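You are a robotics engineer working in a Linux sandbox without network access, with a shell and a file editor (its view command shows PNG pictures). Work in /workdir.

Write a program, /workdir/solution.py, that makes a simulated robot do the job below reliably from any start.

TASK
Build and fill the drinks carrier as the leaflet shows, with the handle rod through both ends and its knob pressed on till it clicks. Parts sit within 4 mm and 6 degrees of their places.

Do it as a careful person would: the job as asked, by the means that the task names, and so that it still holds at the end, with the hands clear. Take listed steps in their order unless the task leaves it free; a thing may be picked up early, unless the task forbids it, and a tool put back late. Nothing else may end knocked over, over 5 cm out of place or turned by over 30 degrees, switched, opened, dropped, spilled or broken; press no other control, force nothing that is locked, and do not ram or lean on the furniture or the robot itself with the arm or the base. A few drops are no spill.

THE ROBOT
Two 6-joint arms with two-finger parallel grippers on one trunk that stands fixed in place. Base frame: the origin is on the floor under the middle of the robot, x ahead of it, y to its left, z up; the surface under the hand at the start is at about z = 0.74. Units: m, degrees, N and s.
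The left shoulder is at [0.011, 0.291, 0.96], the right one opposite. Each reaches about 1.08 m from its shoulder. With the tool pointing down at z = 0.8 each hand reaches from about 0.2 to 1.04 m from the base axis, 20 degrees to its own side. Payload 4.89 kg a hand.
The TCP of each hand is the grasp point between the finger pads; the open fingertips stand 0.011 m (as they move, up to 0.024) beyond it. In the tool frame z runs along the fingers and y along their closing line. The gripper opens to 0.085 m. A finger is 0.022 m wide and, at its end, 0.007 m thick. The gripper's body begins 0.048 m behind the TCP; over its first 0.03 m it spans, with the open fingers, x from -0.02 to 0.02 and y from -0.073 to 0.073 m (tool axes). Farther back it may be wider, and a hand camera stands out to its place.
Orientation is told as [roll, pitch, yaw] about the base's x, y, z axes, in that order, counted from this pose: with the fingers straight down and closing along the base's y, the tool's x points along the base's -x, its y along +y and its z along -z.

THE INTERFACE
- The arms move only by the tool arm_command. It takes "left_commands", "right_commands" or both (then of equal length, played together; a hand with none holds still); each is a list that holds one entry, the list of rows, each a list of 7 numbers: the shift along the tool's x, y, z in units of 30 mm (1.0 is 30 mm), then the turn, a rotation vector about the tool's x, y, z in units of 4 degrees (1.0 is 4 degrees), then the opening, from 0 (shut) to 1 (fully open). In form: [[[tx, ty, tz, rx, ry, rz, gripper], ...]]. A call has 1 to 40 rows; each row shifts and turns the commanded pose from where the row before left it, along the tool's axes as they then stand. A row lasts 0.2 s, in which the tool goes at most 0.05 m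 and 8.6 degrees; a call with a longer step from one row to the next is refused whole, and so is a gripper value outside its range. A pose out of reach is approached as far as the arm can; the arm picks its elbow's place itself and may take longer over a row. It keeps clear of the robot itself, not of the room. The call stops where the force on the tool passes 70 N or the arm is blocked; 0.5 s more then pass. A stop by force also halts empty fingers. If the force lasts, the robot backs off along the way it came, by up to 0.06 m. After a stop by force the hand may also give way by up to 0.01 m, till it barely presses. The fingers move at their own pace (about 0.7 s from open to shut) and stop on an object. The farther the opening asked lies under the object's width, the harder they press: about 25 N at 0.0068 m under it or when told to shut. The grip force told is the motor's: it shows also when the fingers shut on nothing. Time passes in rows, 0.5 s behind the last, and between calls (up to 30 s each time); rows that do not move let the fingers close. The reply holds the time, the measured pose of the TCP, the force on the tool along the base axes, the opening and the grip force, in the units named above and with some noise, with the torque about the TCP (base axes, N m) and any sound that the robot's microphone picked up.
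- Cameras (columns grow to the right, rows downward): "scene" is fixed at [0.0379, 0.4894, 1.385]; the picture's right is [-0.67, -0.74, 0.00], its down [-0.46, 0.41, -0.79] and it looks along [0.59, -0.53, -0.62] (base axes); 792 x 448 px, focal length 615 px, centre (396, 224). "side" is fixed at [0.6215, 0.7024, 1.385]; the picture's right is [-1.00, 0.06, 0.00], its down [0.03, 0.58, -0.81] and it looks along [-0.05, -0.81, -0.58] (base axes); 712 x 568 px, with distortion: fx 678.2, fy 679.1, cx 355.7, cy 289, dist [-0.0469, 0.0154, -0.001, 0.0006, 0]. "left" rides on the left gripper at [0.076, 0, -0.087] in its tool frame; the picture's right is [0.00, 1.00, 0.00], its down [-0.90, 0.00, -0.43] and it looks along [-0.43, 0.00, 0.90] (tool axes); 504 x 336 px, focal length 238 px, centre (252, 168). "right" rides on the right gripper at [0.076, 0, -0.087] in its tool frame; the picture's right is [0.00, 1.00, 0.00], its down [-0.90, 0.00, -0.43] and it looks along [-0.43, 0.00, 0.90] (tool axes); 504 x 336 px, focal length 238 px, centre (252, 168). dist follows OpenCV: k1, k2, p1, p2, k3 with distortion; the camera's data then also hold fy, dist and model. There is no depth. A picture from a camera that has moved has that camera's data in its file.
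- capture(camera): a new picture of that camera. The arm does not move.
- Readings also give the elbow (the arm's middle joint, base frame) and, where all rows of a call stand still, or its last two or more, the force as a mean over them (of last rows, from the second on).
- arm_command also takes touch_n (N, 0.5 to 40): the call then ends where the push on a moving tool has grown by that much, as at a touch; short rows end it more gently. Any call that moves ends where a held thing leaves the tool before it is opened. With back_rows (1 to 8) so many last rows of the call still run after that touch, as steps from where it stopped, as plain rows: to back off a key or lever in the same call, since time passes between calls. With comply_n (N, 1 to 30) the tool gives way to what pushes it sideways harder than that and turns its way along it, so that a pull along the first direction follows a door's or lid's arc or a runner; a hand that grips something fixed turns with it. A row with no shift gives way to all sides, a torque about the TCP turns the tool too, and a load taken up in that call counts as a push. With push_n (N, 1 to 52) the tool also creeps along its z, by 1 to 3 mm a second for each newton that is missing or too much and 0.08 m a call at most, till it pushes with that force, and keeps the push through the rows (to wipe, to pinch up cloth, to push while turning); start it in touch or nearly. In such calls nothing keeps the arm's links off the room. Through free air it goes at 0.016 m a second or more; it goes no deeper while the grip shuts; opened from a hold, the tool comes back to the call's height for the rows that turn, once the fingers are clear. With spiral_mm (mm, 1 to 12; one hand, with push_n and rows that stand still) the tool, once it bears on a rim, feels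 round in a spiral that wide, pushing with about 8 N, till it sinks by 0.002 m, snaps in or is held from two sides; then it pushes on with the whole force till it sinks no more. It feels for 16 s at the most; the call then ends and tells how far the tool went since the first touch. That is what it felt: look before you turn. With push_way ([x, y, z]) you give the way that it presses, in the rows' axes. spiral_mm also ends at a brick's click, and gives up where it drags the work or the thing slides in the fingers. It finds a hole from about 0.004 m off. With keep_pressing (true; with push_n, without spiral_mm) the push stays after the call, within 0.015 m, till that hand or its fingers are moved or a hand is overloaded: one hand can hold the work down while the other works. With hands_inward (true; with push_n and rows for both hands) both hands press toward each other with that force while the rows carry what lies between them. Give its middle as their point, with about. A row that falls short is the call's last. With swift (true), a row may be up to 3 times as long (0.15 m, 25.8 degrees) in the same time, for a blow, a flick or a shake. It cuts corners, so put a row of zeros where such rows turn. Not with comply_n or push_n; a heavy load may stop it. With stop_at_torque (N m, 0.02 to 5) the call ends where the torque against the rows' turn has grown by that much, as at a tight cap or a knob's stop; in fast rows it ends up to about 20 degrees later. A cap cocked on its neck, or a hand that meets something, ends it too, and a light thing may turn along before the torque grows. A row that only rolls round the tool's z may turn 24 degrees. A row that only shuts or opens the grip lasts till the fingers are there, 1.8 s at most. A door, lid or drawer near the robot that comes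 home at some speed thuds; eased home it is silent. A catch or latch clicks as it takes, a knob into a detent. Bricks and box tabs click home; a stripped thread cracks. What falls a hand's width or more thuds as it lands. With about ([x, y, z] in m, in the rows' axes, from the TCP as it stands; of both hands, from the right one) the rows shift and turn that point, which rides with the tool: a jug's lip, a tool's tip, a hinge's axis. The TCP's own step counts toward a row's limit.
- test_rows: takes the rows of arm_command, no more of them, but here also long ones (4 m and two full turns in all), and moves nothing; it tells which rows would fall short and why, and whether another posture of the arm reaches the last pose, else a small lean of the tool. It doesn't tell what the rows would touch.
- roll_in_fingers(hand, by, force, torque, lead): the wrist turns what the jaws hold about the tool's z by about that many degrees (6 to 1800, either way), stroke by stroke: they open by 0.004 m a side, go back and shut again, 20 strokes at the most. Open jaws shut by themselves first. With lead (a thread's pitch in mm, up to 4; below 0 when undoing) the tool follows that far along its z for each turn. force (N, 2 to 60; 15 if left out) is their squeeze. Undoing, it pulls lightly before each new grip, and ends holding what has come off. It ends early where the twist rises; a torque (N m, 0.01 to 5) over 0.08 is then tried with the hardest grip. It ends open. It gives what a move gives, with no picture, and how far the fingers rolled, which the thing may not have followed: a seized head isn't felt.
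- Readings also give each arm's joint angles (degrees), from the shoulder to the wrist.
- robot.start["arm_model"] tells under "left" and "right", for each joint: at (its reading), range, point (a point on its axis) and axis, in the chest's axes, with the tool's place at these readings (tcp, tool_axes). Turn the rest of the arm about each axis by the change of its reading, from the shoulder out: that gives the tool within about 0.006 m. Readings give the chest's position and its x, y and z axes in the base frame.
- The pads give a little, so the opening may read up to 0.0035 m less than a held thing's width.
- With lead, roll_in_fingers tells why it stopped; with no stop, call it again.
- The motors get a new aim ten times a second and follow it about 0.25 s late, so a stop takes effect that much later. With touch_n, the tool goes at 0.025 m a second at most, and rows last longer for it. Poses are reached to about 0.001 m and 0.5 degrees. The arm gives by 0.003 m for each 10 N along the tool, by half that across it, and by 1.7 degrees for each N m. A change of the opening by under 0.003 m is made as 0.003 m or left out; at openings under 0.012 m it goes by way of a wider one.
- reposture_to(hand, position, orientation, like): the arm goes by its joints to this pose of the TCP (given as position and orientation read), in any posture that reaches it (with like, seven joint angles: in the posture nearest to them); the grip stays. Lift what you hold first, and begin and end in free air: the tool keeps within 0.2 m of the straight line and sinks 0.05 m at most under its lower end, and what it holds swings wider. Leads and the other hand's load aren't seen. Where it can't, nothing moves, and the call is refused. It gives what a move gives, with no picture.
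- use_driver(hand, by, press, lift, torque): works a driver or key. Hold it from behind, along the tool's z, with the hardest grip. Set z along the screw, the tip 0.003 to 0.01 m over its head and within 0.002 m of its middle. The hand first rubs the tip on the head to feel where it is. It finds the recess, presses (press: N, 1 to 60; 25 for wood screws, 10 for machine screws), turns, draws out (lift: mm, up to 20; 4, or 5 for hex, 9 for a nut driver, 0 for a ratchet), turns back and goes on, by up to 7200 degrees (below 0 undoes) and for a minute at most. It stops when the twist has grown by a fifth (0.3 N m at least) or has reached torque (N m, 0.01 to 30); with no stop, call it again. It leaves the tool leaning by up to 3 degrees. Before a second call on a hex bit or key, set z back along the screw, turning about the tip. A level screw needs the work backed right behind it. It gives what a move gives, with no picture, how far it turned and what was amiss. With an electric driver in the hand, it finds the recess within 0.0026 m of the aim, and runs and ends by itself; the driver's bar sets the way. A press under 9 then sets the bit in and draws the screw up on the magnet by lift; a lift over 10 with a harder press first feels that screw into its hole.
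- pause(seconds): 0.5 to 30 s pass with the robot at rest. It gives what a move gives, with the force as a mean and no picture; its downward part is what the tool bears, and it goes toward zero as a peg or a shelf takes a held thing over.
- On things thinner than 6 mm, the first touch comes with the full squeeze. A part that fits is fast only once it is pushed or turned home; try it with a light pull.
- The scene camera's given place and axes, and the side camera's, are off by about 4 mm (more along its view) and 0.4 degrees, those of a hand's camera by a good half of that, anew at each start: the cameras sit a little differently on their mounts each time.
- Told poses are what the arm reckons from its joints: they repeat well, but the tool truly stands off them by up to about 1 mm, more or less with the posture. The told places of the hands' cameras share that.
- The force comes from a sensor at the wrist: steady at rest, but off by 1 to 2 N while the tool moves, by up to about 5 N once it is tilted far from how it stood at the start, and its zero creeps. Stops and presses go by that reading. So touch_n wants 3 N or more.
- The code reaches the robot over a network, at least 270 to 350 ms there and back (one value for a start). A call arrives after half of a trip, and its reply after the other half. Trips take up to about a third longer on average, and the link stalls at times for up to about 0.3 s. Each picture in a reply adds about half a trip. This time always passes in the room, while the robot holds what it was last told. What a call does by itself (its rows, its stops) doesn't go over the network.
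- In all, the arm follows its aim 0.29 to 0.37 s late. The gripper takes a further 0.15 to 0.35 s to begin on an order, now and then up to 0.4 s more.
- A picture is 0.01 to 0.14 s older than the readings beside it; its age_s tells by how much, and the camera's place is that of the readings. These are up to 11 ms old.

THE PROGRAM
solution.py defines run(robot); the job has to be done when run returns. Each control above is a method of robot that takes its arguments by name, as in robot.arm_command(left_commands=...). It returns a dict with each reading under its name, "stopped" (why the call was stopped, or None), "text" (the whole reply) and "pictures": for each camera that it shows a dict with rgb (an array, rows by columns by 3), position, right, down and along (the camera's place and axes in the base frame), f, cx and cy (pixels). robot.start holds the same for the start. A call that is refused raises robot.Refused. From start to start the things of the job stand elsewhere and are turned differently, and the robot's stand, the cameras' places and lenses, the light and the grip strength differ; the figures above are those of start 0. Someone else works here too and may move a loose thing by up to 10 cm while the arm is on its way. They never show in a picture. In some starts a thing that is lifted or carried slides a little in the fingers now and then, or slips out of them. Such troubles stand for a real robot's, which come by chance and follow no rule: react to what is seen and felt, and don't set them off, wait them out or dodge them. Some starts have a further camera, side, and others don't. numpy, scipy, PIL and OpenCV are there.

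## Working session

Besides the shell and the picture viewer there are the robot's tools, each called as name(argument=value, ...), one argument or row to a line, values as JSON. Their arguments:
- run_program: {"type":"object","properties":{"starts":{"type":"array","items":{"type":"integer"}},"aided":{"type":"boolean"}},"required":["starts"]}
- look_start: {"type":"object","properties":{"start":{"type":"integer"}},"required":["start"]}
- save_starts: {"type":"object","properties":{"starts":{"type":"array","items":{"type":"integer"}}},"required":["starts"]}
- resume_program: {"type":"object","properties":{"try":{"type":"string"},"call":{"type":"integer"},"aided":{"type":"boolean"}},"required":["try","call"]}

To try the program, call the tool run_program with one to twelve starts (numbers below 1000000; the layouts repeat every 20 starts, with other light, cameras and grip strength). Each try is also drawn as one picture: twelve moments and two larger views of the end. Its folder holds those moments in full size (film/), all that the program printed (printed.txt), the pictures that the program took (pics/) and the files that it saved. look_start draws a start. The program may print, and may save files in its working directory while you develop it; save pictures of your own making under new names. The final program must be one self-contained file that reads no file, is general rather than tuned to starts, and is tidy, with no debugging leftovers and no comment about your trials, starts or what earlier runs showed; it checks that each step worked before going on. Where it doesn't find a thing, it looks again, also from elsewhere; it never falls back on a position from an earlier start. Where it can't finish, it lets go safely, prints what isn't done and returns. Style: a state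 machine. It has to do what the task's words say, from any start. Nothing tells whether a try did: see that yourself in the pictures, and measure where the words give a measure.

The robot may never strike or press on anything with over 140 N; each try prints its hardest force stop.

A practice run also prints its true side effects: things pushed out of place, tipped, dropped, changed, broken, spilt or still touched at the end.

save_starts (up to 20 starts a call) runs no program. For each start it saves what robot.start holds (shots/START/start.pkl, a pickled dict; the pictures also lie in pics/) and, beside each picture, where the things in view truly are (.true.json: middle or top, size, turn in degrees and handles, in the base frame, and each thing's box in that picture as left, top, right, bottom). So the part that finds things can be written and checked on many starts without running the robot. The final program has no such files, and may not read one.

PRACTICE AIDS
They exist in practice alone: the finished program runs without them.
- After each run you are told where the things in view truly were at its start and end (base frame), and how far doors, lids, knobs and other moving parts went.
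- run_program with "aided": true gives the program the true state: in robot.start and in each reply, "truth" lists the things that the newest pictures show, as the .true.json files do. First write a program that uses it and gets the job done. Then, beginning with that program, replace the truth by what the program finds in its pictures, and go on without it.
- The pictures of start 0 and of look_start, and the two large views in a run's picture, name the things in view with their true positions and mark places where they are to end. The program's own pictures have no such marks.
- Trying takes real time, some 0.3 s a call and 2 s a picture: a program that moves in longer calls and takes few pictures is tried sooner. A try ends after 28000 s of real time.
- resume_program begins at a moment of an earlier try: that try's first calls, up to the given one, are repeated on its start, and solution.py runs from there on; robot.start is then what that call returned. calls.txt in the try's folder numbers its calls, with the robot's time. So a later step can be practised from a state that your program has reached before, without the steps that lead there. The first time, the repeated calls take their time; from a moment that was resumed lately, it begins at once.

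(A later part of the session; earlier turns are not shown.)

```bash
cd /workdir/dev; cat p6_job.py p6b_find.py
```

```text
# ---------------------------------------------------------------- the parts, their grips and their places

Grip = collections.namedtuple("Grip", "tool width opening cost")
Stop = collections.namedtuple("Stop", "back yaw within")
SEATED = Stop(0, 0, None)
KNOB_ON_ROD = pose(SHAFT * Z, turn(X, 180))
SAG = 0.0007


class Part(Body):
    """A thing to be built in.

    turns: the poses in which it looks the same. rests: the orientations in which it can lie. holds: the grips that
    can seat it; rescues: further grips, for when it has fallen. seats: its possible poses in the carrier. stops: its
    way in, told as distances back from the seat along `way`; where a stop has a `within`, the part is looked at
    till it is that near to its aim.
    """

    def __init__(self, name, shape, colour, turns, rests, holds, rescues, seats, way, stops):
        super().__init__(name, shape, colour)
        self.turns, self.rests, self.holds, self.rescues = turns, rests, holds, rescues
        self.seats, self.way, self.stops = seats, way, stops
        self.seat, self.error = None, 0
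        self.searches = self.picks = self.reseats = 0
        self.places, self.missed = [], []

    def before(self, seat, stop):
        return seat @ pose(-stop.back * self.way, turn(Z, stop.yaw))

    def lose(self):
        super().lose()
        self.seat, self.spread = None, LOOSE


def rolls(step):
    return [spin(Z, angle) for angle in range(0, 360, step)]


def across(along, above, yaw, pitch=0):
    """A tool pose that meets a part's z axis from the side."""
    return spin(Y, -90) @ tool_pose((along, 0, above), yaw, pitch)


def divider(name, colour, half, slot_side, yaw, holds, stops):
    """holds: the tool's offset along the plate, its height and its pitch, the best first."""
    faces = DIVIDER_THICKNESS, 0.016
    holds = [Grip(tool_pose((-offset, 0, height), 0, pitch), *faces, 0.15 * i) for i, (offset, height, pitch) in enumerate(holds)]
    rescues = [Grip(spin(X, 90) @ tool_pose((x, 0, 0.0167 + 0.00012 * abs(pitch)), yaw, pitch), DIVIDER_HEIGHT, 0.069, 0.02 * abs(pitch))
               for x in np.outer((-1, 1), (0.02, 0.035, 0.05, half - 0.005)).flat for yaw in (0, 180) for pitch in (0, -20, 20, -40, 40)]
    rescues += [Grip(spin(Y, side) @ tool_pose((x, 0, top), yaw, pitch), *faces, 0)
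                for side, top, xs in ((0, 0.032, (-0.045, 0.045)), (180, 0.032, (-0.04, 0.04)), (90, half, (0,)), (-90, half, (0,)))
                for x in xs for yaw in (0, 180) for pitch in (-40, 0, 40)]
    return Part(name, divider_shape(half, slot_side), colour, rolls(180), [np.eye(3), turn(X, 90), turn(X, -90)],
                holds, rescues, [upright(0, 0, FLOOR + DIVIDER_HEIGHT / 2, yaw)], -Z, stops)


def bottle(name, colour, diagonal):
    holds = [Grip(tool_pose((0, 0, BOTTLE_HEIGHT - 0.008), 0, pitch) @ pose(-0.0095 * Z), 2 * CAP_RADIUS, 0.046, 0.06 * abs(pitch))
             for pitch in (0, -22, 22)]
    rescues = [Grip(across(along, above, yaw, pitch), 2 * BOTTLE_RADIUS, 0.066, 0.01 * abs(pitch) + 20 * above)
               for along in (0.025, 0.05) for above in (0.002, 0.012) for yaw in (0, 180) for pitch in (0, -25, 25)]
    return Part(name, bottle_shape(), colour, rolls(30), [np.eye(3), turn(Y, 90)], holds, rescues,
                [pose(k * CELL * [1, diagonal, 0] + FLOOR * Z) for k in (-1, 1)], -Z,
                [Stop(0.185, 0, 0.008), Stop(0.08, 0, 0.004), Stop(0.012, 0, 0.003)])


def rod():
    holds = [Grip(across(-0.014, above, yaw, pitch), 2 * KNOB_RADIUS, 0.042, 0.001 * yaw + 30 * above + 0.005 * abs(pitch))
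             for above in (0.006, 0.0125) for yaw in (0, 180) for pitch in (0, -18, 18)]
    rescues = [Grip(across(along, 0.0175, yaw, pitch), 0.016, 0.03, 0.01 * abs(pitch))
               for along in (0.045, 0.08, 0.12) for yaw in (0, 180) for pitch in (0, -25, 25)]
    seats = [lying(-k * HALF_LENGTH, 0, HOLE_HEIGHT, 90 - 90 * k) for k in (-1, 1)]
    return Part("handle rod", rod_shape(), "dark wood", rolls(15), [turn(Y, 90)], holds, rescues, seats, Z,
                [Stop(SHAFT + PEG + 0.02, 0, 0.005), Stop(SHAFT + 0.004, 0, 0.0015), Stop(0.05, 0, 0.002), Stop(0.014, 0, 0.0015)])


def knob():
    sides = 2 * KNOB_RADIUS, 0.042
    holds = [Grip(across(-0.0125, 0, yaw, pitch) @ pose(-(0.019 + 0.00003 * abs(pitch)) * Z), *sides, 0.002 * yaw + 0.03 * abs(pitch))
             for yaw in (0, 180) for pitch in (0, -14, 14, -26, 26)]
    rescues = [Grip(pose(-KNOB / 2 * Z) @ spin(X, end) @ tool_pose((0, 0, 0.018)), *sides, 0) for end in (0, 180)]
    return Part("end knob", knob_shape(), "dark wood", rolls(15), [np.eye(3), turn(X, 180), turn(Y, 90)], holds, rescues, [], Z,
                [Stop(PEG + 0.015, 0, 0.002), Stop(0.006, 0, None)])


# ---------------------------------------------------------------- planning

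Pick = collections.namedtuple("Pick", "arm grip")


class Planner(Workcell):
    """Knows the things of the job, and chooses arms, grips and seats for the parts."""

    def __init__(self, robot):
        self.carrier = Body("carrier", carrier_shape())
        self.leaflet = Body("leaflet", leaflet_shape(), "print")
        self.handle_board = Body("handle board", board_shape((-0.055, 0.05), 0.009, 0.028))
        self.knob_board = Body("knob board", board_shape((0.03,), 0.015, 0.025))
        self.short = divider("short divider", "wood", 0.064, 1, 90,
                             [(0, 0.02, 0), (0, 0.035, 0), (0.025, 0.03, 0), (-0.025, 0.03, 0), (0.025, 0.035, 20)],
                             [Stop(0.185, 0, 0.008), Stop(0.055, 0, 0.0015)])
        self.long = divider("long divider", "dark wood", 0.07, -1, 0,
                            [(0.036, 0.035, 20), (0.042, 0.035, 12), (0.041, 0.035, 26), (0.027, 0.035, 0)],
                            [Stop(0.185, 20, 0.008), Stop(0.074, 20, 0.0025), Stop(0.07, 0, None)])
        self.bottles = [bottle("zobo bottle", "red", 1) for _ in "ab"] + [bottle("kunu bottle", "yellow", -1) for _ in "ab"]
        self.rod, self.knob = rod(), knob()
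        self.parts = [self.short, self.long, *self.bottles, self.rod, self.knob]
        self.furniture = [self.handle_board, self.knob_board, self.carrier, self.leaflet]
        trunk = Body("trunk", trunk_shape())
        trunk.pose = np.eye(4)
        super().__init__(robot, [trunk, self.carrier, self.leaflet, self.handle_board, self.knob_board, *self.parts])

    def free_seats(self, part):
        if part is self.knob:
            return [shifted(self.rod.seat, -SAG * Z) @ KNOB_ON_ROD]
        taken = [p.seat[:3, 3] for p in self.parts if p.seat is not None and p.name == part.name]
        return [s for s in part.seats if all(np.linalg.norm(s[:3, 3] - t) > 0.02 for t in taken)]

    def entered(self, part):
        """The free seat that a part is already on its way into, or None."""
        for seat in self.free_seats(part):
            within = inverse(self.carrier.pose @ seat) @ part.pose
            alike = min(part.turns, key=lambda t: apart(t, within)[1])
            aside = (apply(within, part.shape.landmarks) - apply(alike, part.shape.landmarks))[:, :2]
            depth = part.stops[0].back + within[:3, 3] @ part.way
            if apart(alike, within)[1] < 20 and np.linalg.norm(aside, axis=1).min() < 0.012 and depth > 0.017:
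                return seat @ alike
        return None

    def awkwardness(self, arm, tool):
        lean = np.degrees(np.arccos(np.clip(-tool[2, 2], -1, 1)))
        twisted = abs(arm.posture(tool)[1]) if lean < 64 else 180
        if twisted > 165:
            return np.inf
        return 0.003 * lean + 0.0005 * twisted + 0.01 * max(0, twisted - 140) + 0.5 * (0.6 - arm.side * tool[1, 3])

    def tightness(self, arm, tools, gaps, part):
        """A cost that grows as the hand comes near to things at these tool poses."""
        room = FAR
        for tool, gap in itertools.product(tools, gaps):
            room = min(room, self.clearance(arm, tool, gap, [part]))
            if room <= 0:
                return np.inf
        if not any(all(self.spacing(arm, tool, rest) > 0.025 for tool in tools) for rest in self.rests(self.other(arm))):
            return np.inf
        return max(0, 1 - room / 0.007)

    def pick_cost(self, arm, part, grip):
        tool = part.pose @ grip.tool
        tools = [withdrawn(tool, up) for up in (0, 0.015, 0.03, 0.05)]
        tools += [shifted(tools[-1], Z * up) for up in np.arange(0.02, max(0.03, OVERHEAD + 0.02 - tool[2, 3]), 0.02)]
        cost = self.tightness(arm, tools, (grip.opening, grip.width), part)
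        if cost < np.inf and self.entered(part) is None \
                and any(self.gaps(part, lifted @ inverse(grip.tool)).min() < -0.002 for lifted in tools[3:]):
            return np.inf
        return cost + 0.5 * sum(np.abs(tool - failed).max() < 0.02 for failed in part.missed)

    def seating(self, arm, part, grip):
        """The cost and the pose in the carrier of the best seat for a part held like this."""
        seats = [seat @ t for seat in self.free_seats(part) for t in part.turns]
        least, best = np.inf, None
        for cost, k in sorted((self.awkwardness(arm, self.carrier.pose @ seat @ grip.tool), k) for k, seat in enumerate(seats)):
            if cost >= least:
                break
            tools = [part.before(self.carrier.pose @ seats[k], stop) @ grip.tool for stop in [SEATED] + part.stops]
            cost += self.tightness(arm, tools, (grip.opening, grip.width), part)
            if part is self.knob and cost < least:
                cost += self.backing(self.other(arm), tools)[0]
            if cost < least:
                least, best = cost, seats[k]
        return least, best

    def backing(self, arm, beside):
        """The cost and the tool pose for shut fingers behind the rod's head, with the other tool at `beside`."""
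        rod_pose = self.carrier.pose @ self.rod.seat
        tools = [rod_pose @ roll @ across(-HEAD - 0.011, 0.01, yaw) for roll in rolls(15) for yaw in (0, 180)]
        for cost, tool in sorted(((self.awkwardness(arm, tool), tool) for tool in tools), key=lambda c: c[0]):
            ends = tool, shifted(tool, -0.025 * rod_pose[:3, 2])
            if cost < np.inf and all(self.clearance(arm, end, 0, [self.rod]) > 0.006 for end in ends) \
                    and min(self.spacing(arm, end, b) for end in ends for b in beside) > ARM_ROOM + 0.01:
                return cost, tool
        return np.inf, None

    def best_picks(self, part, grips, later):
        """The picks that are possible, cheapest first; later(arm, i) is what grips[i] costs from there on."""
        arms, later = self.arms, functools.cache(later)
        queue = [(grip.cost + self.awkwardness(arm, part.pose @ t @ grip.tool), 0, k, i, j)
                 for k, arm in enumerate(arms) for i, grip in enumerate(grips) for j, t in enumerate(part.turns)]
        queue = sorted(entry for entry in queue if entry[0] < np.inf)
        while queue:
            cost, stage, k, i, j = queue.pop(0)
            grip = grips[i]._replace(tool=part.turns[j] @ grips[i].tool)
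            if stage == 2:
                yield Pick(arms[k], grip)
                continue
            cost += later(arms[k], i) if stage else self.pick_cost(arms[k], part, grip)
            if cost < np.inf:
                bisect.insort(queue, (cost, stage + 1, k, i, j))

    def plan_pick(self, part):
        """A pick that can seat the part, else one from which the other hand can take it over, else None."""
        direct = self.best_picks(part, part.holds, lambda arm, i: self.seating(arm, part, part.holds[i])[0])
        relayed = (pick for pick in self.best_picks(part, part.holds + part.rescues, lambda arm, i: 0)
                   if self.plan_meeting(part, pick))
        return next(itertools.chain(direct, relayed), None)

    def plan_meeting(self, part, given):
        """The other hand's pick, and the pose of the part in the air, for a hand-over; None if there is none."""
        giver, taker = given.arm, self.other(given.arm)
        for hold in sorted(part.holds, key=lambda grip: grip.cost):
            grips = [hold._replace(tool=t @ hold.tool) for t in part.turns]
            grips = [g for g in grips if -0.45 < g.tool[:3, 2] @ given.grip.tool[:3, 2] < 0.55 and hands_clear(given.grip, g)]
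            if not grips or self.seating(taker, part, hold)[1] is None:
                continue
            options = []
            for grip, share in itertools.product(grips, (0.5, 0.38, 0.62)):
                level = Rotation.align_vectors([-Z], [unit(share * grip.tool[:3, 2] + (1 - share) * given.grip.tool[:3, 2])])[0]
                for x, yaw in itertools.product((0.42, 0.5, 0.58), range(0, 360, 20)):
                    at = pose((x, 0, 1.04), turn(Z, yaw) @ level.as_matrix())
                    cost = self.awkwardness(giver, at @ given.grip.tool) + self.awkwardness(taker, at @ grip.tool)
                    options.append((cost + (at @ given.grip.tool)[1, 2] * giver.side + (at @ grip.tool)[1, 2] * taker.side, at, grip))
            for cost, at, grip in sorted(options, key=lambda option: option[0])[:80]:
                ours, theirs = ([at @ g.tool @ pose(-back * Z) for back in (0, 0.09)] for g in (given.grip, grip))
                if cost < np.inf and all(self.clearance(arm, tool, FULL_GAP, [part]) > 0.02
                                         for arm, tools in ((giver, ours), (taker, theirs)) for tool in tools) \
                        and all(self.spacing(giver, a, b, hands=False) > ARM_ROOM for a in ours for b in theirs):
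                    return Pick(taker, grip), at
        return None

    def plan_drag(self, part):
        """An arm, a tool pose with shut fingertips on the part, and a shift to where a grip suits it; or None."""
        start, skin = part.pose, apply(part.pose, part.shape.skin)
        length = start[:3, :3] @ np.diag(np.ptp(part.shape.landmarks, axis=0))[np.ptp(part.shape.landmarks, axis=0).argmax()]
        rolls_aside = part.shape.profiles and abs(start[2, 2]) < 0.8
        tools = []
        for share, yaw, pitch in itertools.product((0.12, -0.12, 0.35, -0.35), range(0, 360, 30), (0, -20, 20)):
            spot = part.middle + share * length
            spot[2] = skin[np.linalg.norm((skin - spot)[:, :2], axis=1) < 0.012, 2].max(initial=spot[2]) + 0.0002 * abs(pitch)
            tool = tool_pose(spot, yaw, pitch) @ pose(-fingertip(0) * Z)
            tools += [(self.awkwardness(arm, tool) + abs(share) + 0.01 * abs(pitch), arm, tool) for arm in self.arms]
        tools = [(arm, tool) for cost, arm, tool in sorted(tools, key=lambda t: t[0]) if cost < np.inf
                 and self.tightness(arm, [shifted(tool, up * Z) for up in (0, 0.03, 0.08, 0.15)], (0,), part) < np.inf]
        least = min(0.002, self.gaps(part, shifted(start, 0.002 * Z)).min() - 0.001)
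        for distance, angle in itertools.product((0.025, 0.045, 0.07, 0.1, 0.14), range(0, 360, 15)):
            steps = np.outer(np.arange(0.01, distance + 0.016, 0.01), turn(Z, angle) @ unit(length * [1, 1, 0] + 1e-6 * X))
            end = part.middle + steps[-1]
            if rolls_aside and 20 < angle % 180 < 160 or not (0.26 < end[0] < self.far_side and abs(end[1]) < 0.55) \
                    or any(self.gaps(part, shifted(start, step + 0.003 * Z)).min() < least for step in steps):
                continue
            try:
                part.pose = shifted(start, steps[-2])
                suited = self.plan_pick(part)
            finally:
                part.pose = start
            for arm, tool in tools if suited else ():
                if all(self.clearance(arm, shifted(tool, step), 0, [part]) > 0.002 for step in steps[::-1]):
                    return arm, tool, steps[-1]
        return None

    def gaps(self, body, at):
        """How far a body at that pose stays from the table and from each of the other bodies."""
        skin = apply(at, body.shape.skin)
        return np.array([skin[:, 2].min() - TABLE, *(b.shape.clearance(apply(inverse(b.pose), skin)) for b in self.known(body))])

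    def rested(self, body, at):
        """A pose as seen, raised out of what the body lies on."""
        raised = [shifted(at, up * Z) for up in np.arange(0, 0.0045, 0.0005)]
        return max(raised, key=lambda up: np.minimum(0, self.gaps(body, up)).sum() - 0.4 * up[2, 3])


def hands_clear(first, second):
    """Whether a hand can come in along its axis to one grip while another keeps, opens and leaves the other."""
    for one, two in ((first, second), (second, first)):
        still = hand_shape(round(1000 * one.width))
        for back, gap in ((0, two.width), (0, two.opening), (0.02, two.opening), (0.04, two.opening)):
            between = inverse(one.tool) @ two.tool @ pose(-back * Z)
            if still.clearance(apply(between, hand_shape(round(1000 * gap)).skin)) < 0.002:
                return False
    return True


# ---------------------------------------------------------------- finding and following things

OVERVIEW = (0.52, 0.22, 25), (0.45, 0.2, -5)


def standing_trials(middle, half_x, half_y, z, yaw, half_yaw, count=70000):
    """Random upright orientations, and places in an area."""
    x, y, angle = np.random.default_rng(0).uniform(-1, 1, (3, count))
    places = np.column_stack([middle[0] + half_x * x, middle[1] + half_y * y, np.full(count, z)])
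    return Rotation.from_rotvec(np.outer(np.radians(yaw + half_yaw * angle), Z)).as_matrix(), places


def fallen_trials(part, spot, scatters, count=300000):
    """Random orientations and places, scattered round a spot, in which a part may have come to lie."""
    random = np.random.default_rng(part.searches)
    tips = Rotation.from_rotvec(random.normal(size=(count, 3)) * random.choice([0.01, 0.12, 0.7], (count, 1)))
    yaws = Rotation.from_rotvec(np.outer(random.uniform(0, 2 * np.pi, count), Z))
    axes = (yaws * tips).as_matrix() @ np.array(part.rests)[random.integers(len(part.rests), size=count)]
    places = spot + random.normal(size=(count, 3)) * random.choice(scatters, (count, 1)) - axes @ part.shape.bounds.mean(0)
    lifts = random.uniform(size=count) * random.choice([0.011, 0.03, 0.15], count, p=[0.75, 0.15, 0.1])
    places[:, 2] = TABLE + lifts - (axes[:, 2] @ part.shape.vertices[::3].T).min(1)
    on_table = (places[:, 0] > 0.15) & (np.abs(places[:, 1]) < 0.75)
    return axes[on_table], places[on_table]


def rolled(part, at):
    """The same pose of a round part that lies on its side, with its x axis as far down as can be."""
    if not part.shape.profiles or abs(at[2, 2]) > 0.97:
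        return at
    return at @ spin(Z, heading(-at[2, :2]))


class Finder(Planner):
    """Finds the things in the hands' pictures, and keeps up with them."""

    def idle(self, near):
        """The empty hands, first the one on that point's side."""
        return sorted((arm for arm in self.arms if not arm.held), key=lambda arm: -arm.side * near[1])

    def overview(self):
        """Pictures of the whole table from above."""
        views = []
        for (x, y, pitch), side in itertools.product(OVERVIEW, (1, -1)):
            arm = self.idle(side * Y)[0]
            self.fingers(arm, FULL_GAP)
            for share in (1, 0.3):
                with contextlib.suppress(Blocked):
                    self.travel(arm, tool_pose((x, share * y * side, 1.2), 0, pitch))
                    break
            views.append(self.snap(arm))
        return views

    def look_round(self, spot, views, count=3, arms=None):
        """Pictures of a spot on the table, from sides that differ from each other and from those of these views."""
        spot, found = np.array([spot[0], spot[1], TABLE + 0.02]), []
        tools = [looking_at(spot, distance, yaw, pitch, 0.2) for yaw in range(-180, 180, 20)
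                 for distance, pitch in ((0.34, 5), (0.34, 25), (0.42, 10))]
        for arm in arms or self.idle(spot):
            if len(found) >= count:
                break
            self.make_way(arm, spot)
            free = [tool for tool in tools if self.free(arm, tool)]
            for _ in range(count - len(found)):
                taken = [unit(view.camera[:3, 3] - spot) for view in views + found] or [Z]
                free.sort(key=lambda tool: max(unit(apply(tool, CAMERA[:3, 3]) - spot) @ line for line in taken) + tool[2, 3])
                found += self.visit(arm, free)
        return found

    def make_way(self, arm, spot):
        """Readies an empty hand to look at a spot."""
        self.fingers(arm, FULL_GAP)
        with contextlib.suppress(Blocked):
            self.make_room(arm, [tool_pose((np.clip(spot[0], 0.4, 0.7) + dx, spot[1], 1.05)) for dx in (-0.08, 0.08)])

    def put(self, body, at):
        """Sets a body's pose; what is built into the carrier goes with it."""
        body.pose = at
        for part in self.parts:
            if body is self.carrier and part.seat is not None:
                part.pose = None if at is None else at @ part.seat

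    def sits(self, body, at):
        """Whether a body could rest at that pose: on something, and not inside it."""
        twins = [b for b in self.known(body) if b.name == body.name]
        return -0.0065 < self.gaps(body, at).min() < 0.006 and all(discrepancy(body, at, twin.pose) > 0.03 for twin in twins)

    def credible(self, body, found, views):
        return found.support > GONE and tint(body, found.pose, views) > 0.45 and self.sits(body, found.pose)

    def find(self, body, views, trials):
        """Looks for an upright body among the trials, and takes its pose if the views show it."""
        guesses = search(body, views, self.known(), *trials, slack(5, 5, 0, 0, 0, 2), 4)
        fits = [fit([about(body, STANDING, at)], views, self.known(), slide=5)[0] for at in guesses]
        fits = [found for found in fits if self.credible(body, found, views)]
        if fits:
            self.put(body, slid(guesses[0], max(fits, key=merit).pose, Z))
            body.spread = STANDING

    def locate(self, guess, views):
        """The pose of a body that the views must show about where it is guessed to be."""
        for scale in (1, 2.5):
            found = track(guess._replace(spread=guess.spread * scale), views, self.known())
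            if found.support > GONE + 0.05 * scale and found.count > 20:
                return found.pose
        raise Trouble(f"the {guess.body.name} is not where it was")

    def follow(self, body, views):
        """Brings the pose of a body that rests somewhere up to date."""
        at = self.locate(about(body, body.spread), views)
        self.put(body, slid(body.pose, at, Z) if body.spread is STANDING else self.rested(body, at))

    def review(self, views, bodies):
        """Forgets those of the loose bodies that the views should show, but do not, and returns them."""
        gone = []
        for body in bodies:
            if body.pose is None or any(arm.held is body for arm in self.arms) or body in self.parts and body.seat is not None:
                continue
            seen = fit([about(body, body.spread / 4)], views, self.known())[0]
            if seen.count > 60 and seen.support < FOUND:
                try:
                    self.follow(body, views)
                except Trouble:
                    body.lose()
                    self.put(body, None)
                    gone.append(body)
        return gone

    def best_way_up(self, part, at, views):
        """The fit near that pose, or that with the part turned over, whichever the views bear out better."""
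        middle = pose(part.shape.bounds.mean(0))
        first = track(about(part, LOOSE, at), views, self.known())
        over = fit([about(part, LOOSE, first.pose @ middle @ spin(X, 180) @ inverse(middle))], views, self.known())[0]
        first_score, over_score = (distinction(part, a.pose, b.pose, views, self.known())
                                   + 20 * max(rest[2] @ a.pose[2, :3] for rest in part.rests) for a, b in ((first, over), (over, first)))
        return first if first_score > over_score or over.support < 0.8 * first.support else over

    def candidates(self, part, views, spot, scatters):
        """Fits, at different places round a spot, of a part that may lie anyhow; the best first."""
        guesses = search(part, views, self.known(), *fallen_trials(part, spot, scatters), slack(5, 5, 4, 9, 9, 6))
        fits = [self.best_way_up(part, at, views) for at in guesses]
        likely = part.places + [self.carrier.pose @ seat for seat in part.seats]
        fits += [track(about(part, STANDING, at), views, self.known()) for at in likely]
        kept = []
        for found in sorted(fits, key=merit, reverse=True):
            if self.credible(part, found, views) and all(np.linalg.norm(part.centre(found.pose) - part.centre(k.pose)) > 0.03 for k in kept):
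                kept.append(found)
        return kept
```

```bash
cd /workdir/dev; cat p7_states.py
```

```text
# ---------------------------------------------------------------- the job

TOLERANCE = 0.004
MOST_TROUBLES, MOST_SEARCHES, MOST_PICKS, MOST_SNAGS = 30, 5, 10, 3
FEELERS = 0.0008 * np.array([[0, 0, 0], [0, 0, 0], Y, -Y, X, -X, 2 * Y, -2 * Y, X + Y, -X - Y, X - Y, Y - X])


class Job(Finder):
    """The state machine: each state does one step, checks it and returns the next state."""

    def __init__(self, robot):
        super().__init__(robot)
        self.part = self.arm = self.hold = self.seat = self.stage = None
        self.panorama, self.close_ups = [], []
        self.calibrated = self.inspected = False
        self.troubles = self.snags = self.jams = 0

    # -------- the held part and its way in

    def aim_for(self, stop):
        """The tool pose that brings the part to a stop; after jams it is a little to one side."""
        seat = self.carrier.pose @ self.seat @ pose(FEELERS[self.jams % len(FEELERS)])
        return self.part.before(seat, stop) @ inverse(self.arm.grip)

    def shortfall(self):
        return -apply(inverse(self.carrier.pose @ self.seat), self.part.pose[:3, 3]) @ self.part.way

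    def held_guess(self):
        return Guess(self.part, self.arm.pose @ inverse(self.hold.tool), HELD, self.arm.pose)

    def see_grip(self, views):
        """Finds how the part sits in the fingers; it can only have slid between the pads."""
        guess = self.held_guess()
        self.part.pose = slid(guess.pose, self.locate(guess, views), self.arm.pose[:3, 1])
        self.arm.grip = inverse(self.arm.pose) @ self.part.pose
        self.hold = self.hold._replace(tool=inverse(self.arm.grip))

    def look(self):
        """Sees, with both hands' cameras, how the held part stands to the carrier."""
        part, arm = self.part, self.arm
        besides = [arm.pose, self.aim_for(part.stops[0]), self.aim_for(SEATED)]
        self.fingers(self.other(arm), FULL_GAP)
        views = self.observe(self.other(arm), [self.held_guess(), about(self.carrier, STANDING)], [self.snap(arm)], besides)
        self.follow(self.carrier, views)
        self.see_grip(views)
        held, carrier = fit([self.held_guess(), about(self.carrier, STANDING)], views, self.known())
        part.pose = self.carrier.pose @ inverse(carrier.pose) @ held.pose
        arm.grip = inverse(arm.pose) @ part.pose

    def take(self, pick):
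        """Shuts the fingers on the part, and checks that they hold it."""
        arm, grip = pick
        self.fingers(arm, 0)
        if not -0.004 < arm.gap - grip.width < 0.0025:
            raise Trouble(f"the fingers missed the {self.part.name}")
        self.arm, self.hold = pick
        arm.held, arm.grip = self.part, inverse(grip.tool)

    def let_go(self, arm):
        """Opens the fingers a little, if they press on something, and lifts the hand clear."""
        arm.held = None
        if arm.opening == 0 and arm.gap > 0.0015:
            self.fingers(arm, self.hold.opening if arm.gap < self.hold.opening - 0.004 else min(FULL_GAP, arm.gap + 0.01))
        self.rise(arm)

    def back_up(self, stage):
        """Takes the part back along its way in, from stop to stop."""
        for self.stage in range(self.stage, stage - 1, -1):
            self.move(self.arm, self.aim_for(self.part.stops[self.stage]), 0.006)

    def back_out(self):
        if self.stage is not None:
            self.back_up(0)
        self.stage = None

    def measure(self, part, views):
        """Sees how far a part that is built in stands from its seat, and returns its pose."""
        self.follow(self.carrier, views)
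        guess = about(part, SETTLED, self.locate(about(part, SETTLED), views))
        found, carrier = fit([guess, about(self.carrier, STANDING)], views, self.known())
        part.error = discrepancy(part, found.pose, carrier.pose @ part.seat)
        return found.pose

    def sits_well(self, part):
        """The rod may stand out a little till the knob draws it home."""
        allowed = 0.8 * TOLERANCE + 0.001 * part.reseats
        return part.error < allowed + 0.004 * (part is self.rod and self.knob.seat is None)

    # -------- states

    def survey(self):
        """Finds the boards, the carrier and the leaflet, and the parts that stand in their places."""
        views = self.panorama = self.overview()
        self.review(views, self.furniture + self.parts)
        areas = {self.handle_board: ((0.5, 0.25), 0.22, 0.24, TABLE, 0, 30), self.knob_board: ((0.5, -0.25), 0.22, 0.24, TABLE, 0, 30),
                 self.carrier: ((0.5, 0), 0.22, 0.27, TABLE, heading(self.carrier.last[:3, 0]), 90),
                 self.leaflet: ((0.7, 0.15), 0.2, 0.35, TABLE, 0, 30)}
        homes = {self.short: (self.knob_board, upright(0.11, 0, BOARD_TOP + DIVIDER_HEIGHT / 2, 90)),
                 self.long: (self.handle_board, upright(0.11, 0, BOARD_TOP + DIVIDER_HEIGHT / 2, 90)),
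                 self.rod: (self.handle_board, lying(-0.1, 0.078, 0.031, -90)),
                 self.knob: (self.knob_board, lying(-0.1, 0.041, 0.031, 90))}
        for body in self.furniture:
            if body.pose is not None:
                continue
            self.find(body, views, standing_trials(*areas[body]))
            if body.pose is None:
                self.find(body, views + self.look_round(areas[body][0], views), standing_trials(*areas[body]))
            if body.pose is None:
                raise Trouble(f"the {body.name} is not to be seen")
            for part, (board, home) in homes.items():
                if board is body and not part.places:
                    part.pose, part.spread = board.pose @ home, STANDING
        self.far_side = self.leaflet.pose[0, 3] + 0.2
        for part in self.bottles:
            if part.pose is None:
                self.find(part, views, standing_trials((0.5, 0), 0.3, 0.58, TABLE + BOARD_TOP, 0, 0, 30000))
        return self.choose if self.calibrated else self.calibrate

    def calibrate(self):
        """Each hand looks at the carrier from around it, to learn how its camera sits and how the arms differ."""
        for arm in self.arms:
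            tools = [looking_at(self.carrier.middle, distance, yaw * arm.side, pitch, 0.15)
                     for yaw, pitch, distance in ((-110, 20, 0.26), (-20, -8, 0.27), (70, 20, 0.26), (0, 12, 0.34))]
            self.make_room(arm, tools)
            views = [view for tool in tools for view in self.visit(arm, [tool])]
            views += self.look_round(self.carrier.middle, views, 3 - len(views), [arm])
            at = fit([about(self.carrier, STANDING)], views, self.known(), slide=14, calibrate=True)[0].pose
            at = fit([about(self.carrier, slack(10, 10, 1, 0.1, 0.1, 5), at)], views, self.known(), calibrate=True)[0].pose
            if arm is self.arms[0]:
                self.put(self.carrier, slid(self.carrier.pose, at, Z))
            offset = (self.carrier.pose - at)[:3, 3]
            supports = [fit([about(self.carrier, POSTURE_SLACK, at)], [view], self.known())[0].support for view in views]
            if min(supports) < GONE or np.mean(supports) < FOUND or np.linalg.norm(offset) > 0.005:
                arm.mount = np.eye(4)
                raise Trouble("the pictures do not agree on where the carrier stands")
            arm.camera_offset += offset
            arm.tool_offset += offset + np.mean([(v.told - v.tool @ CAMERA)[:3, 3] for v in views], axis=0)
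            arm.aim = arm.pose
        self.calibrated = True
        return self.choose

    def choose(self):
        """First what is in the hand, then what is lost, then the leaflet's next part."""
        if any(arm.held for arm in self.arms):
            return self.carry if self.snags < MOST_SNAGS else self.put_down
        lost, loose = [p for p in self.parts if p.pose is None], [p for p in self.parts if p.seat is None]
        if not loose:
            return self.finish
        self.part = (lost or loose)[0]
        if self.part in (self.rod, self.knob) and not lost and not self.inspected:
            return self.inspect
        if self.part.searches >= MOST_SEARCHES or self.part.picks >= MOST_PICKS:
            return self.give_up
        return self.seek if lost else self.fetch

    def seek(self):
        """Looks for a part that is not where it was: first near there, then farther and from other places."""
        part = self.part
        spot = part.middle + turn(Z, 100 * part.searches) @ X * 0.15 * (part.searches > 1)
        scatters = (0.02, 0.06, 0.15) if part.searches == 0 else (0.06, 0.2, 0.4)
        part.searches += 1
        views = self.panorama + self.look_round(spot, self.panorama if part.searches > 1 else [])
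        for rough in self.candidates(part, views, part.middle, scatters)[:3]:
            part.pose = rough.pose
            try:
                arm = self.idle(part.middle)[0]
                self.make_way(arm, part.middle)
                closer = self.observe(arm, [about(part, LOOSE)])
            finally:
                part.pose = None
            for found in self.candidates(part, closer + views[-3:], part.centre(rough.pose), (0.004, 0.012))[:1]:
                if found.support > FOUND + 0.025 * (2 - part.searches):
                    part.pose, part.spread, part.searches = rolled(part, self.rested(part, found.pose)), LOOSE, 0
                    return self.choose
        raise Trouble(f"the {part.name} is not to be seen")

    def fetch(self):
        """Has a close look at the part and at what stands round it."""
        part = self.part
        part.picks += 1
        pick = self.plan_pick(part)
        arm = pick.arm if pick else self.idle(part.middle)[0]
        self.make_way(arm, part.middle)
        self.close_ups = self.observe(arm, [about(part, part.spread)], most=1 if part.spread is STANDING else 2)
        near = [b for b in self.furniture + self.parts if np.linalg.norm(b.middle - part.middle) < 0.2 and not self.panorama]
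        for body in self.review(self.close_ups, [part] + near):
            raise Trouble(f"the {body.name} is not where it was")
        self.follow(part, self.close_ups)
        return self.grasp

    def grasp(self):
        part, self.panorama = self.part, []
        pick = self.plan_pick(part)
        if pick is None:
            return self.drag
        arm, grip = pick
        tool, self.hold = part.pose @ grip.tool, grip
        part.missed.append(tool)
        self.fingers(arm, grip.opening)
        self.make_room(arm, [tool, shifted(withdrawn(tool, 0.05), Z * max(0.03, OVERHEAD - 0.02 - tool[2, 3]))])
        self.travel(arm, withdrawn(tool, 0.04))
        try:
            self.follow(part, [self.snap(arm)] + self.close_ups)
            tool = part.pose @ grip.tool
            self.settle(arm, withdrawn(tool, 0.035))
            if self.feel(arm, tool, 0.003):
                raise Trouble(f"the fingers met something at the {part.name}")
            self.take(pick)
        except Trouble:
            part.lose()
            raise
        part.missed.pop()
        self.snags = self.jams = 0
        self.seat = self.entered(part)
        if self.seat is not None:
            self.stage = max(k for k, stop in enumerate(part.stops) if k == 0 or stop.back > self.shortfall())
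            return self.retreat
        part.places.append(part.pose)
        self.move(arm, withdrawn(tool, 0.04), 0.008)
        return self.carry

    def drag(self):
        """Draws a part that no grip suits, under the fingertips, to where one does."""
        part, plan = self.part, self.plan_drag(self.part)
        if plan is None:
            part.lose()
            raise Trouble(f"no grip suits the {part.name}")
        arm, tool, shift = plan
        self.fingers(arm, 0)
        self.make_room(arm, [shifted(tool, up * Z + k * shift) for up in (0, 0.15) for k in (0, 1)])
        self.travel(arm, shifted(tool, 0.03 * Z))
        if self.feel(arm, shifted(tool, -0.008 * Z), 0.002, 3):
            self.play({arm: [arm.aim] * 4 + arm.line(arm.aim, shifted(arm.aim, shift), 0.005)}, push_n=5)
            arm.aim, part.pose = arm.pose, shifted(part.pose, shift)
        part.lose()
        self.rise(arm)
        return self.survey

    def hand_over(self):
        """Passes the part, in the air, to the other hand, in a grip that can seat it."""
        part, giver, taker = self.part, self.arm, self.other(self.arm)
        self.fingers(taker, FULL_GAP)
        for looked in (False, True):
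            meeting = self.plan_meeting(part, Pick(giver, self.hold))
            if meeting is None:
                return self.put_down
            (_, grip), at = meeting
            self.travel(giver, at @ self.hold.tool)
            if not looked:
                self.see_grip(self.observe(taker, [self.held_guess()], [self.snap(giver)]))
        given, back = self.hold, pose(-0.09 * Z)
        self.fingers(taker, grip.opening)
        self.travel(taker, part.pose @ grip.tool @ back)
        self.see_grip([self.snap(giver), self.snap(taker)])
        if not hands_clear(self.hold, grip):
            raise Trouble(f"the {part.name} has slid too far to be taken over")
        leaving, opening = taker, grip.opening
        try:
            self.settle(taker, part.pose @ grip.tool @ pose(-0.045 * Z))
            if self.feel(taker, part.pose @ grip.tool, 0.003):
                raise Trouble(f"the fingers met something while taking over the {part.name}")
            self.take(Pick(taker, grip))
            leaving, opening, giver.held = giver, given.opening, None
        finally:
            self.fingers(leaving, opening)
            self.move(leaving, leaving.aim @ back, 0.01)
        return self.carry

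    def carry(self):
        self.seat = self.seating(self.arm, self.part, self.hold)[1]
        if self.seat is None:
            return self.hand_over
        tools = [self.aim_for(stop) for stop in self.part.stops + [SEATED]]
        self.make_room(self.arm, tools)
        self.travel(self.arm, tools[0])
        self.stage = 0
        return self.align

    def align(self):
        """Looks and corrects till the part is at its stop."""
        part, arm = self.part, self.arm
        stop = part.stops[self.stage]
        for _ in range(4):
            if stop.within:
                self.look()
            tools = [self.aim_for(s) for s in part.stops[self.stage:] + [SEATED]]
            if min(self.clearance(arm, tool, self.hold.opening, [part]) for tool in tools) < -0.0015:
                raise Trouble(f"the {part.name} is held so that the hand would not fit")
            self.make_room(arm, tools)
            miss = discrepancy(part, part.pose, tools[0] @ arm.grip)
            self.settle(arm, tools[0])
            if not stop.within or miss < stop.within:
                break
        if stop is not part.stops[-1]:
            return self.advance
        return self.back_rod if part is self.knob else self.insert

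    def advance(self):
        if self.feel(self.arm, self.aim_for(self.part.stops[self.stage + 1]), 0.004):
            return self.retreat
        self.stage += 1
        return self.align

    def insert(self):
        """Goes on till the part bears on the carrier's floor, or the rod's head is at the carrier's end."""
        self.feel(self.arm, self.aim_for(SEATED if self.part is self.rod else Stop(-0.006, 0, None)), 0.002)
        if abs(self.shortfall()) > 0.0025:
            self.look()
        return self.release if self.shortfall() < 0.0025 else self.retreat

    def retreat(self):
        """The part is not home: goes back to the last stop with a look."""
        self.jams += 1
        if self.jams % 4 == 0:
            raise Trouble(f"the {self.part.name} sticks {1000 * self.shortfall():.0f} mm short of its seat")
        self.back_up(max(k for k, stop in enumerate(self.part.stops[:self.stage + 1]) if stop.within))
        return self.align

    def back_rod(self):
        """The free hand sets its shut fingers against the rod's head."""
        arm = self.other(self.arm)
        tool = self.backing(arm, [self.arm.pose, self.aim_for(SEATED)])[1]
        if tool is None:
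            raise Trouble("no hand can get behind the rod")
        self.fingers(arm, 0)
        away = shifted(tool, -0.02 * self.rod.pose[:3, 2])
        self.travel(arm, away)
        self.settle(arm, away)
        self.feel(arm, tool, 0.001)
        return self.press

    def press(self):
        """Both hands press toward each other till the knob clicks."""
        arm, backer, axis = self.arm, self.other(self.arm), self.rod.pose[:3, 2]
        self.feel(arm, self.aim_for(SEATED), 0.001)
        self.heard = ""
        for _ in range(16):
            self.play({arm: [shifted(arm.aim, -0.001 * axis)] * 3, backer: [shifted(backer.aim, 0.0005 * axis)] * 3})
            clicked = "snap" in self.heard or "click" in self.heard
            if clicked or arm.force @ axis > 35:
                break
        self.play({a: [shifted(a.pose, k * 0.001 * axis)] * 2 for a, k in ((arm, 1), (backer, -1))})
        self.move(backer, shifted(backer.aim, -0.015 * axis))
        if clicked:
            self.part.seat, arm.held = self.seat, None
        self.rise(backer)
        return self.release if clicked else self.put_down if self.jams else self.retreat

    def release(self):
        self.part.seat, self.stage = self.seat, None
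        self.let_go(self.arm)
        return self.verify

    def verify(self):
        """Sees that the part sits in its place; if not, it is to be taken again."""
        part, views = self.part, []
        for arm in self.idle(self.arm.side * Y):
            self.make_way(arm, part.middle)
            views = self.observe(arm, [about(part, SETTLED), about(self.carrier, STANDING)], views)
            try:
                at = self.measure(part, views)
            except Trouble:
                at = None
            if at is not None and self.sits_well(part):
                return self.choose
        if at is None:
            self.follow(self.carrier, views)
            part.lose()
            raise Trouble(f"the {part.name} is not in its seat")
        seat, part.seat, part.spread = part.seat, None, LOOSE
        part.pose, part.reseats = at, part.reseats + 1
        if part is self.knob or self.plan_pick(part) is None:
            part.seat = seat
        return self.choose

    def inspect(self):
        """Sees that the bottles still sit well before the rod bars the way, and the rod before the knob goes on."""
        views, self.inspected = self.look_round(self.carrier.middle, [], 2), True
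        for self.part in self.bottles if self.rod.seat is None else [self.rod]:
            with contextlib.suppress(Trouble):
                self.measure(self.part, views)
                if self.sits_well(self.part):
                    continue
            return self.verify
        return self.choose

    def put_down(self):
        """Sets the part down where it has rested before, to take it anew."""
        part, arm, self.inspected = self.part, self.arm, False
        self.back_out()
        tools = [place @ t @ self.hold.tool for place in part.places if self.sits(part, place) for t in part.turns]
        tools = [tool for tool in tools if self.awkwardness(arm, tool) < np.inf and self.clearance(arm, tool, self.hold.opening, [part]) > 0]
        if tools:
            tool = min(tools, key=lambda tool: self.awkwardness(arm, tool))
            self.travel(arm, withdrawn(tool, 0.04))
            self.feel(arm, withdrawn(tool, -0.02), 0.002)
        else:
            self.travel(arm, shifted(arm.pose, (part.places[0][:3, 3] - part.middle) * [1, 1, 0]))
            self.lower(arm)
        part.lose()
        self.let_go(arm)
        return self.survey

    def lower(self, arm):
        """Goes straight down till the load touches something."""
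        self.feel(arm, shifted(arm.pose, Z * (TABLE - OVERHEAD - self.headroom(arm, arm.pose) - 0.02)), 0.003)

    def recover(self):
        """Gets the hands out into free air, to take stock."""
        self.troubles += 1
        self.snags += 1
        self.inspected = False
        if self.troubles > MOST_TROUBLES:
            return self.give_up
        for arm in self.idle(Y):
            self.let_go(arm)
        if any(arm.held for arm in self.arms):
            self.back_out()
        self.stage = None
        return self.survey

    def give_up(self):
        for arm in self.arms:
            with contextlib.suppress(Trouble):
                if arm.held:
                    self.put_down()
            with contextlib.suppress(Trouble):
                if arm.held:
                    self.lower(arm)
            with contextlib.suppress(Trouble):
                self.let_go(arm)
        return self.finish

    def finish(self):
        for arm in sorted(self.arms, key=lambda a: -a.side * a.pose[1, 3]):
            with contextlib.suppress(Trouble):
                self.travel(arm, self.rests(arm)[0])
        undone = [f"{p.name} not built in" if p.seat is None else f"{p.name} {1000 * p.error:.0f} mm off its place"
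                  for p in self.parts if p.seat is None or p.error > TOLERANCE]
        print("Not done: " + "; ".join(undone) + "." if undone else "The carrier is built and filled.")


def run(robot):
    job = Job(robot)
    state = job.survey
    while state:
        try:
            state = state()
        except Trouble as trouble:
            print(f"{state.__name__}: {trouble}")
            state = job.recover
```

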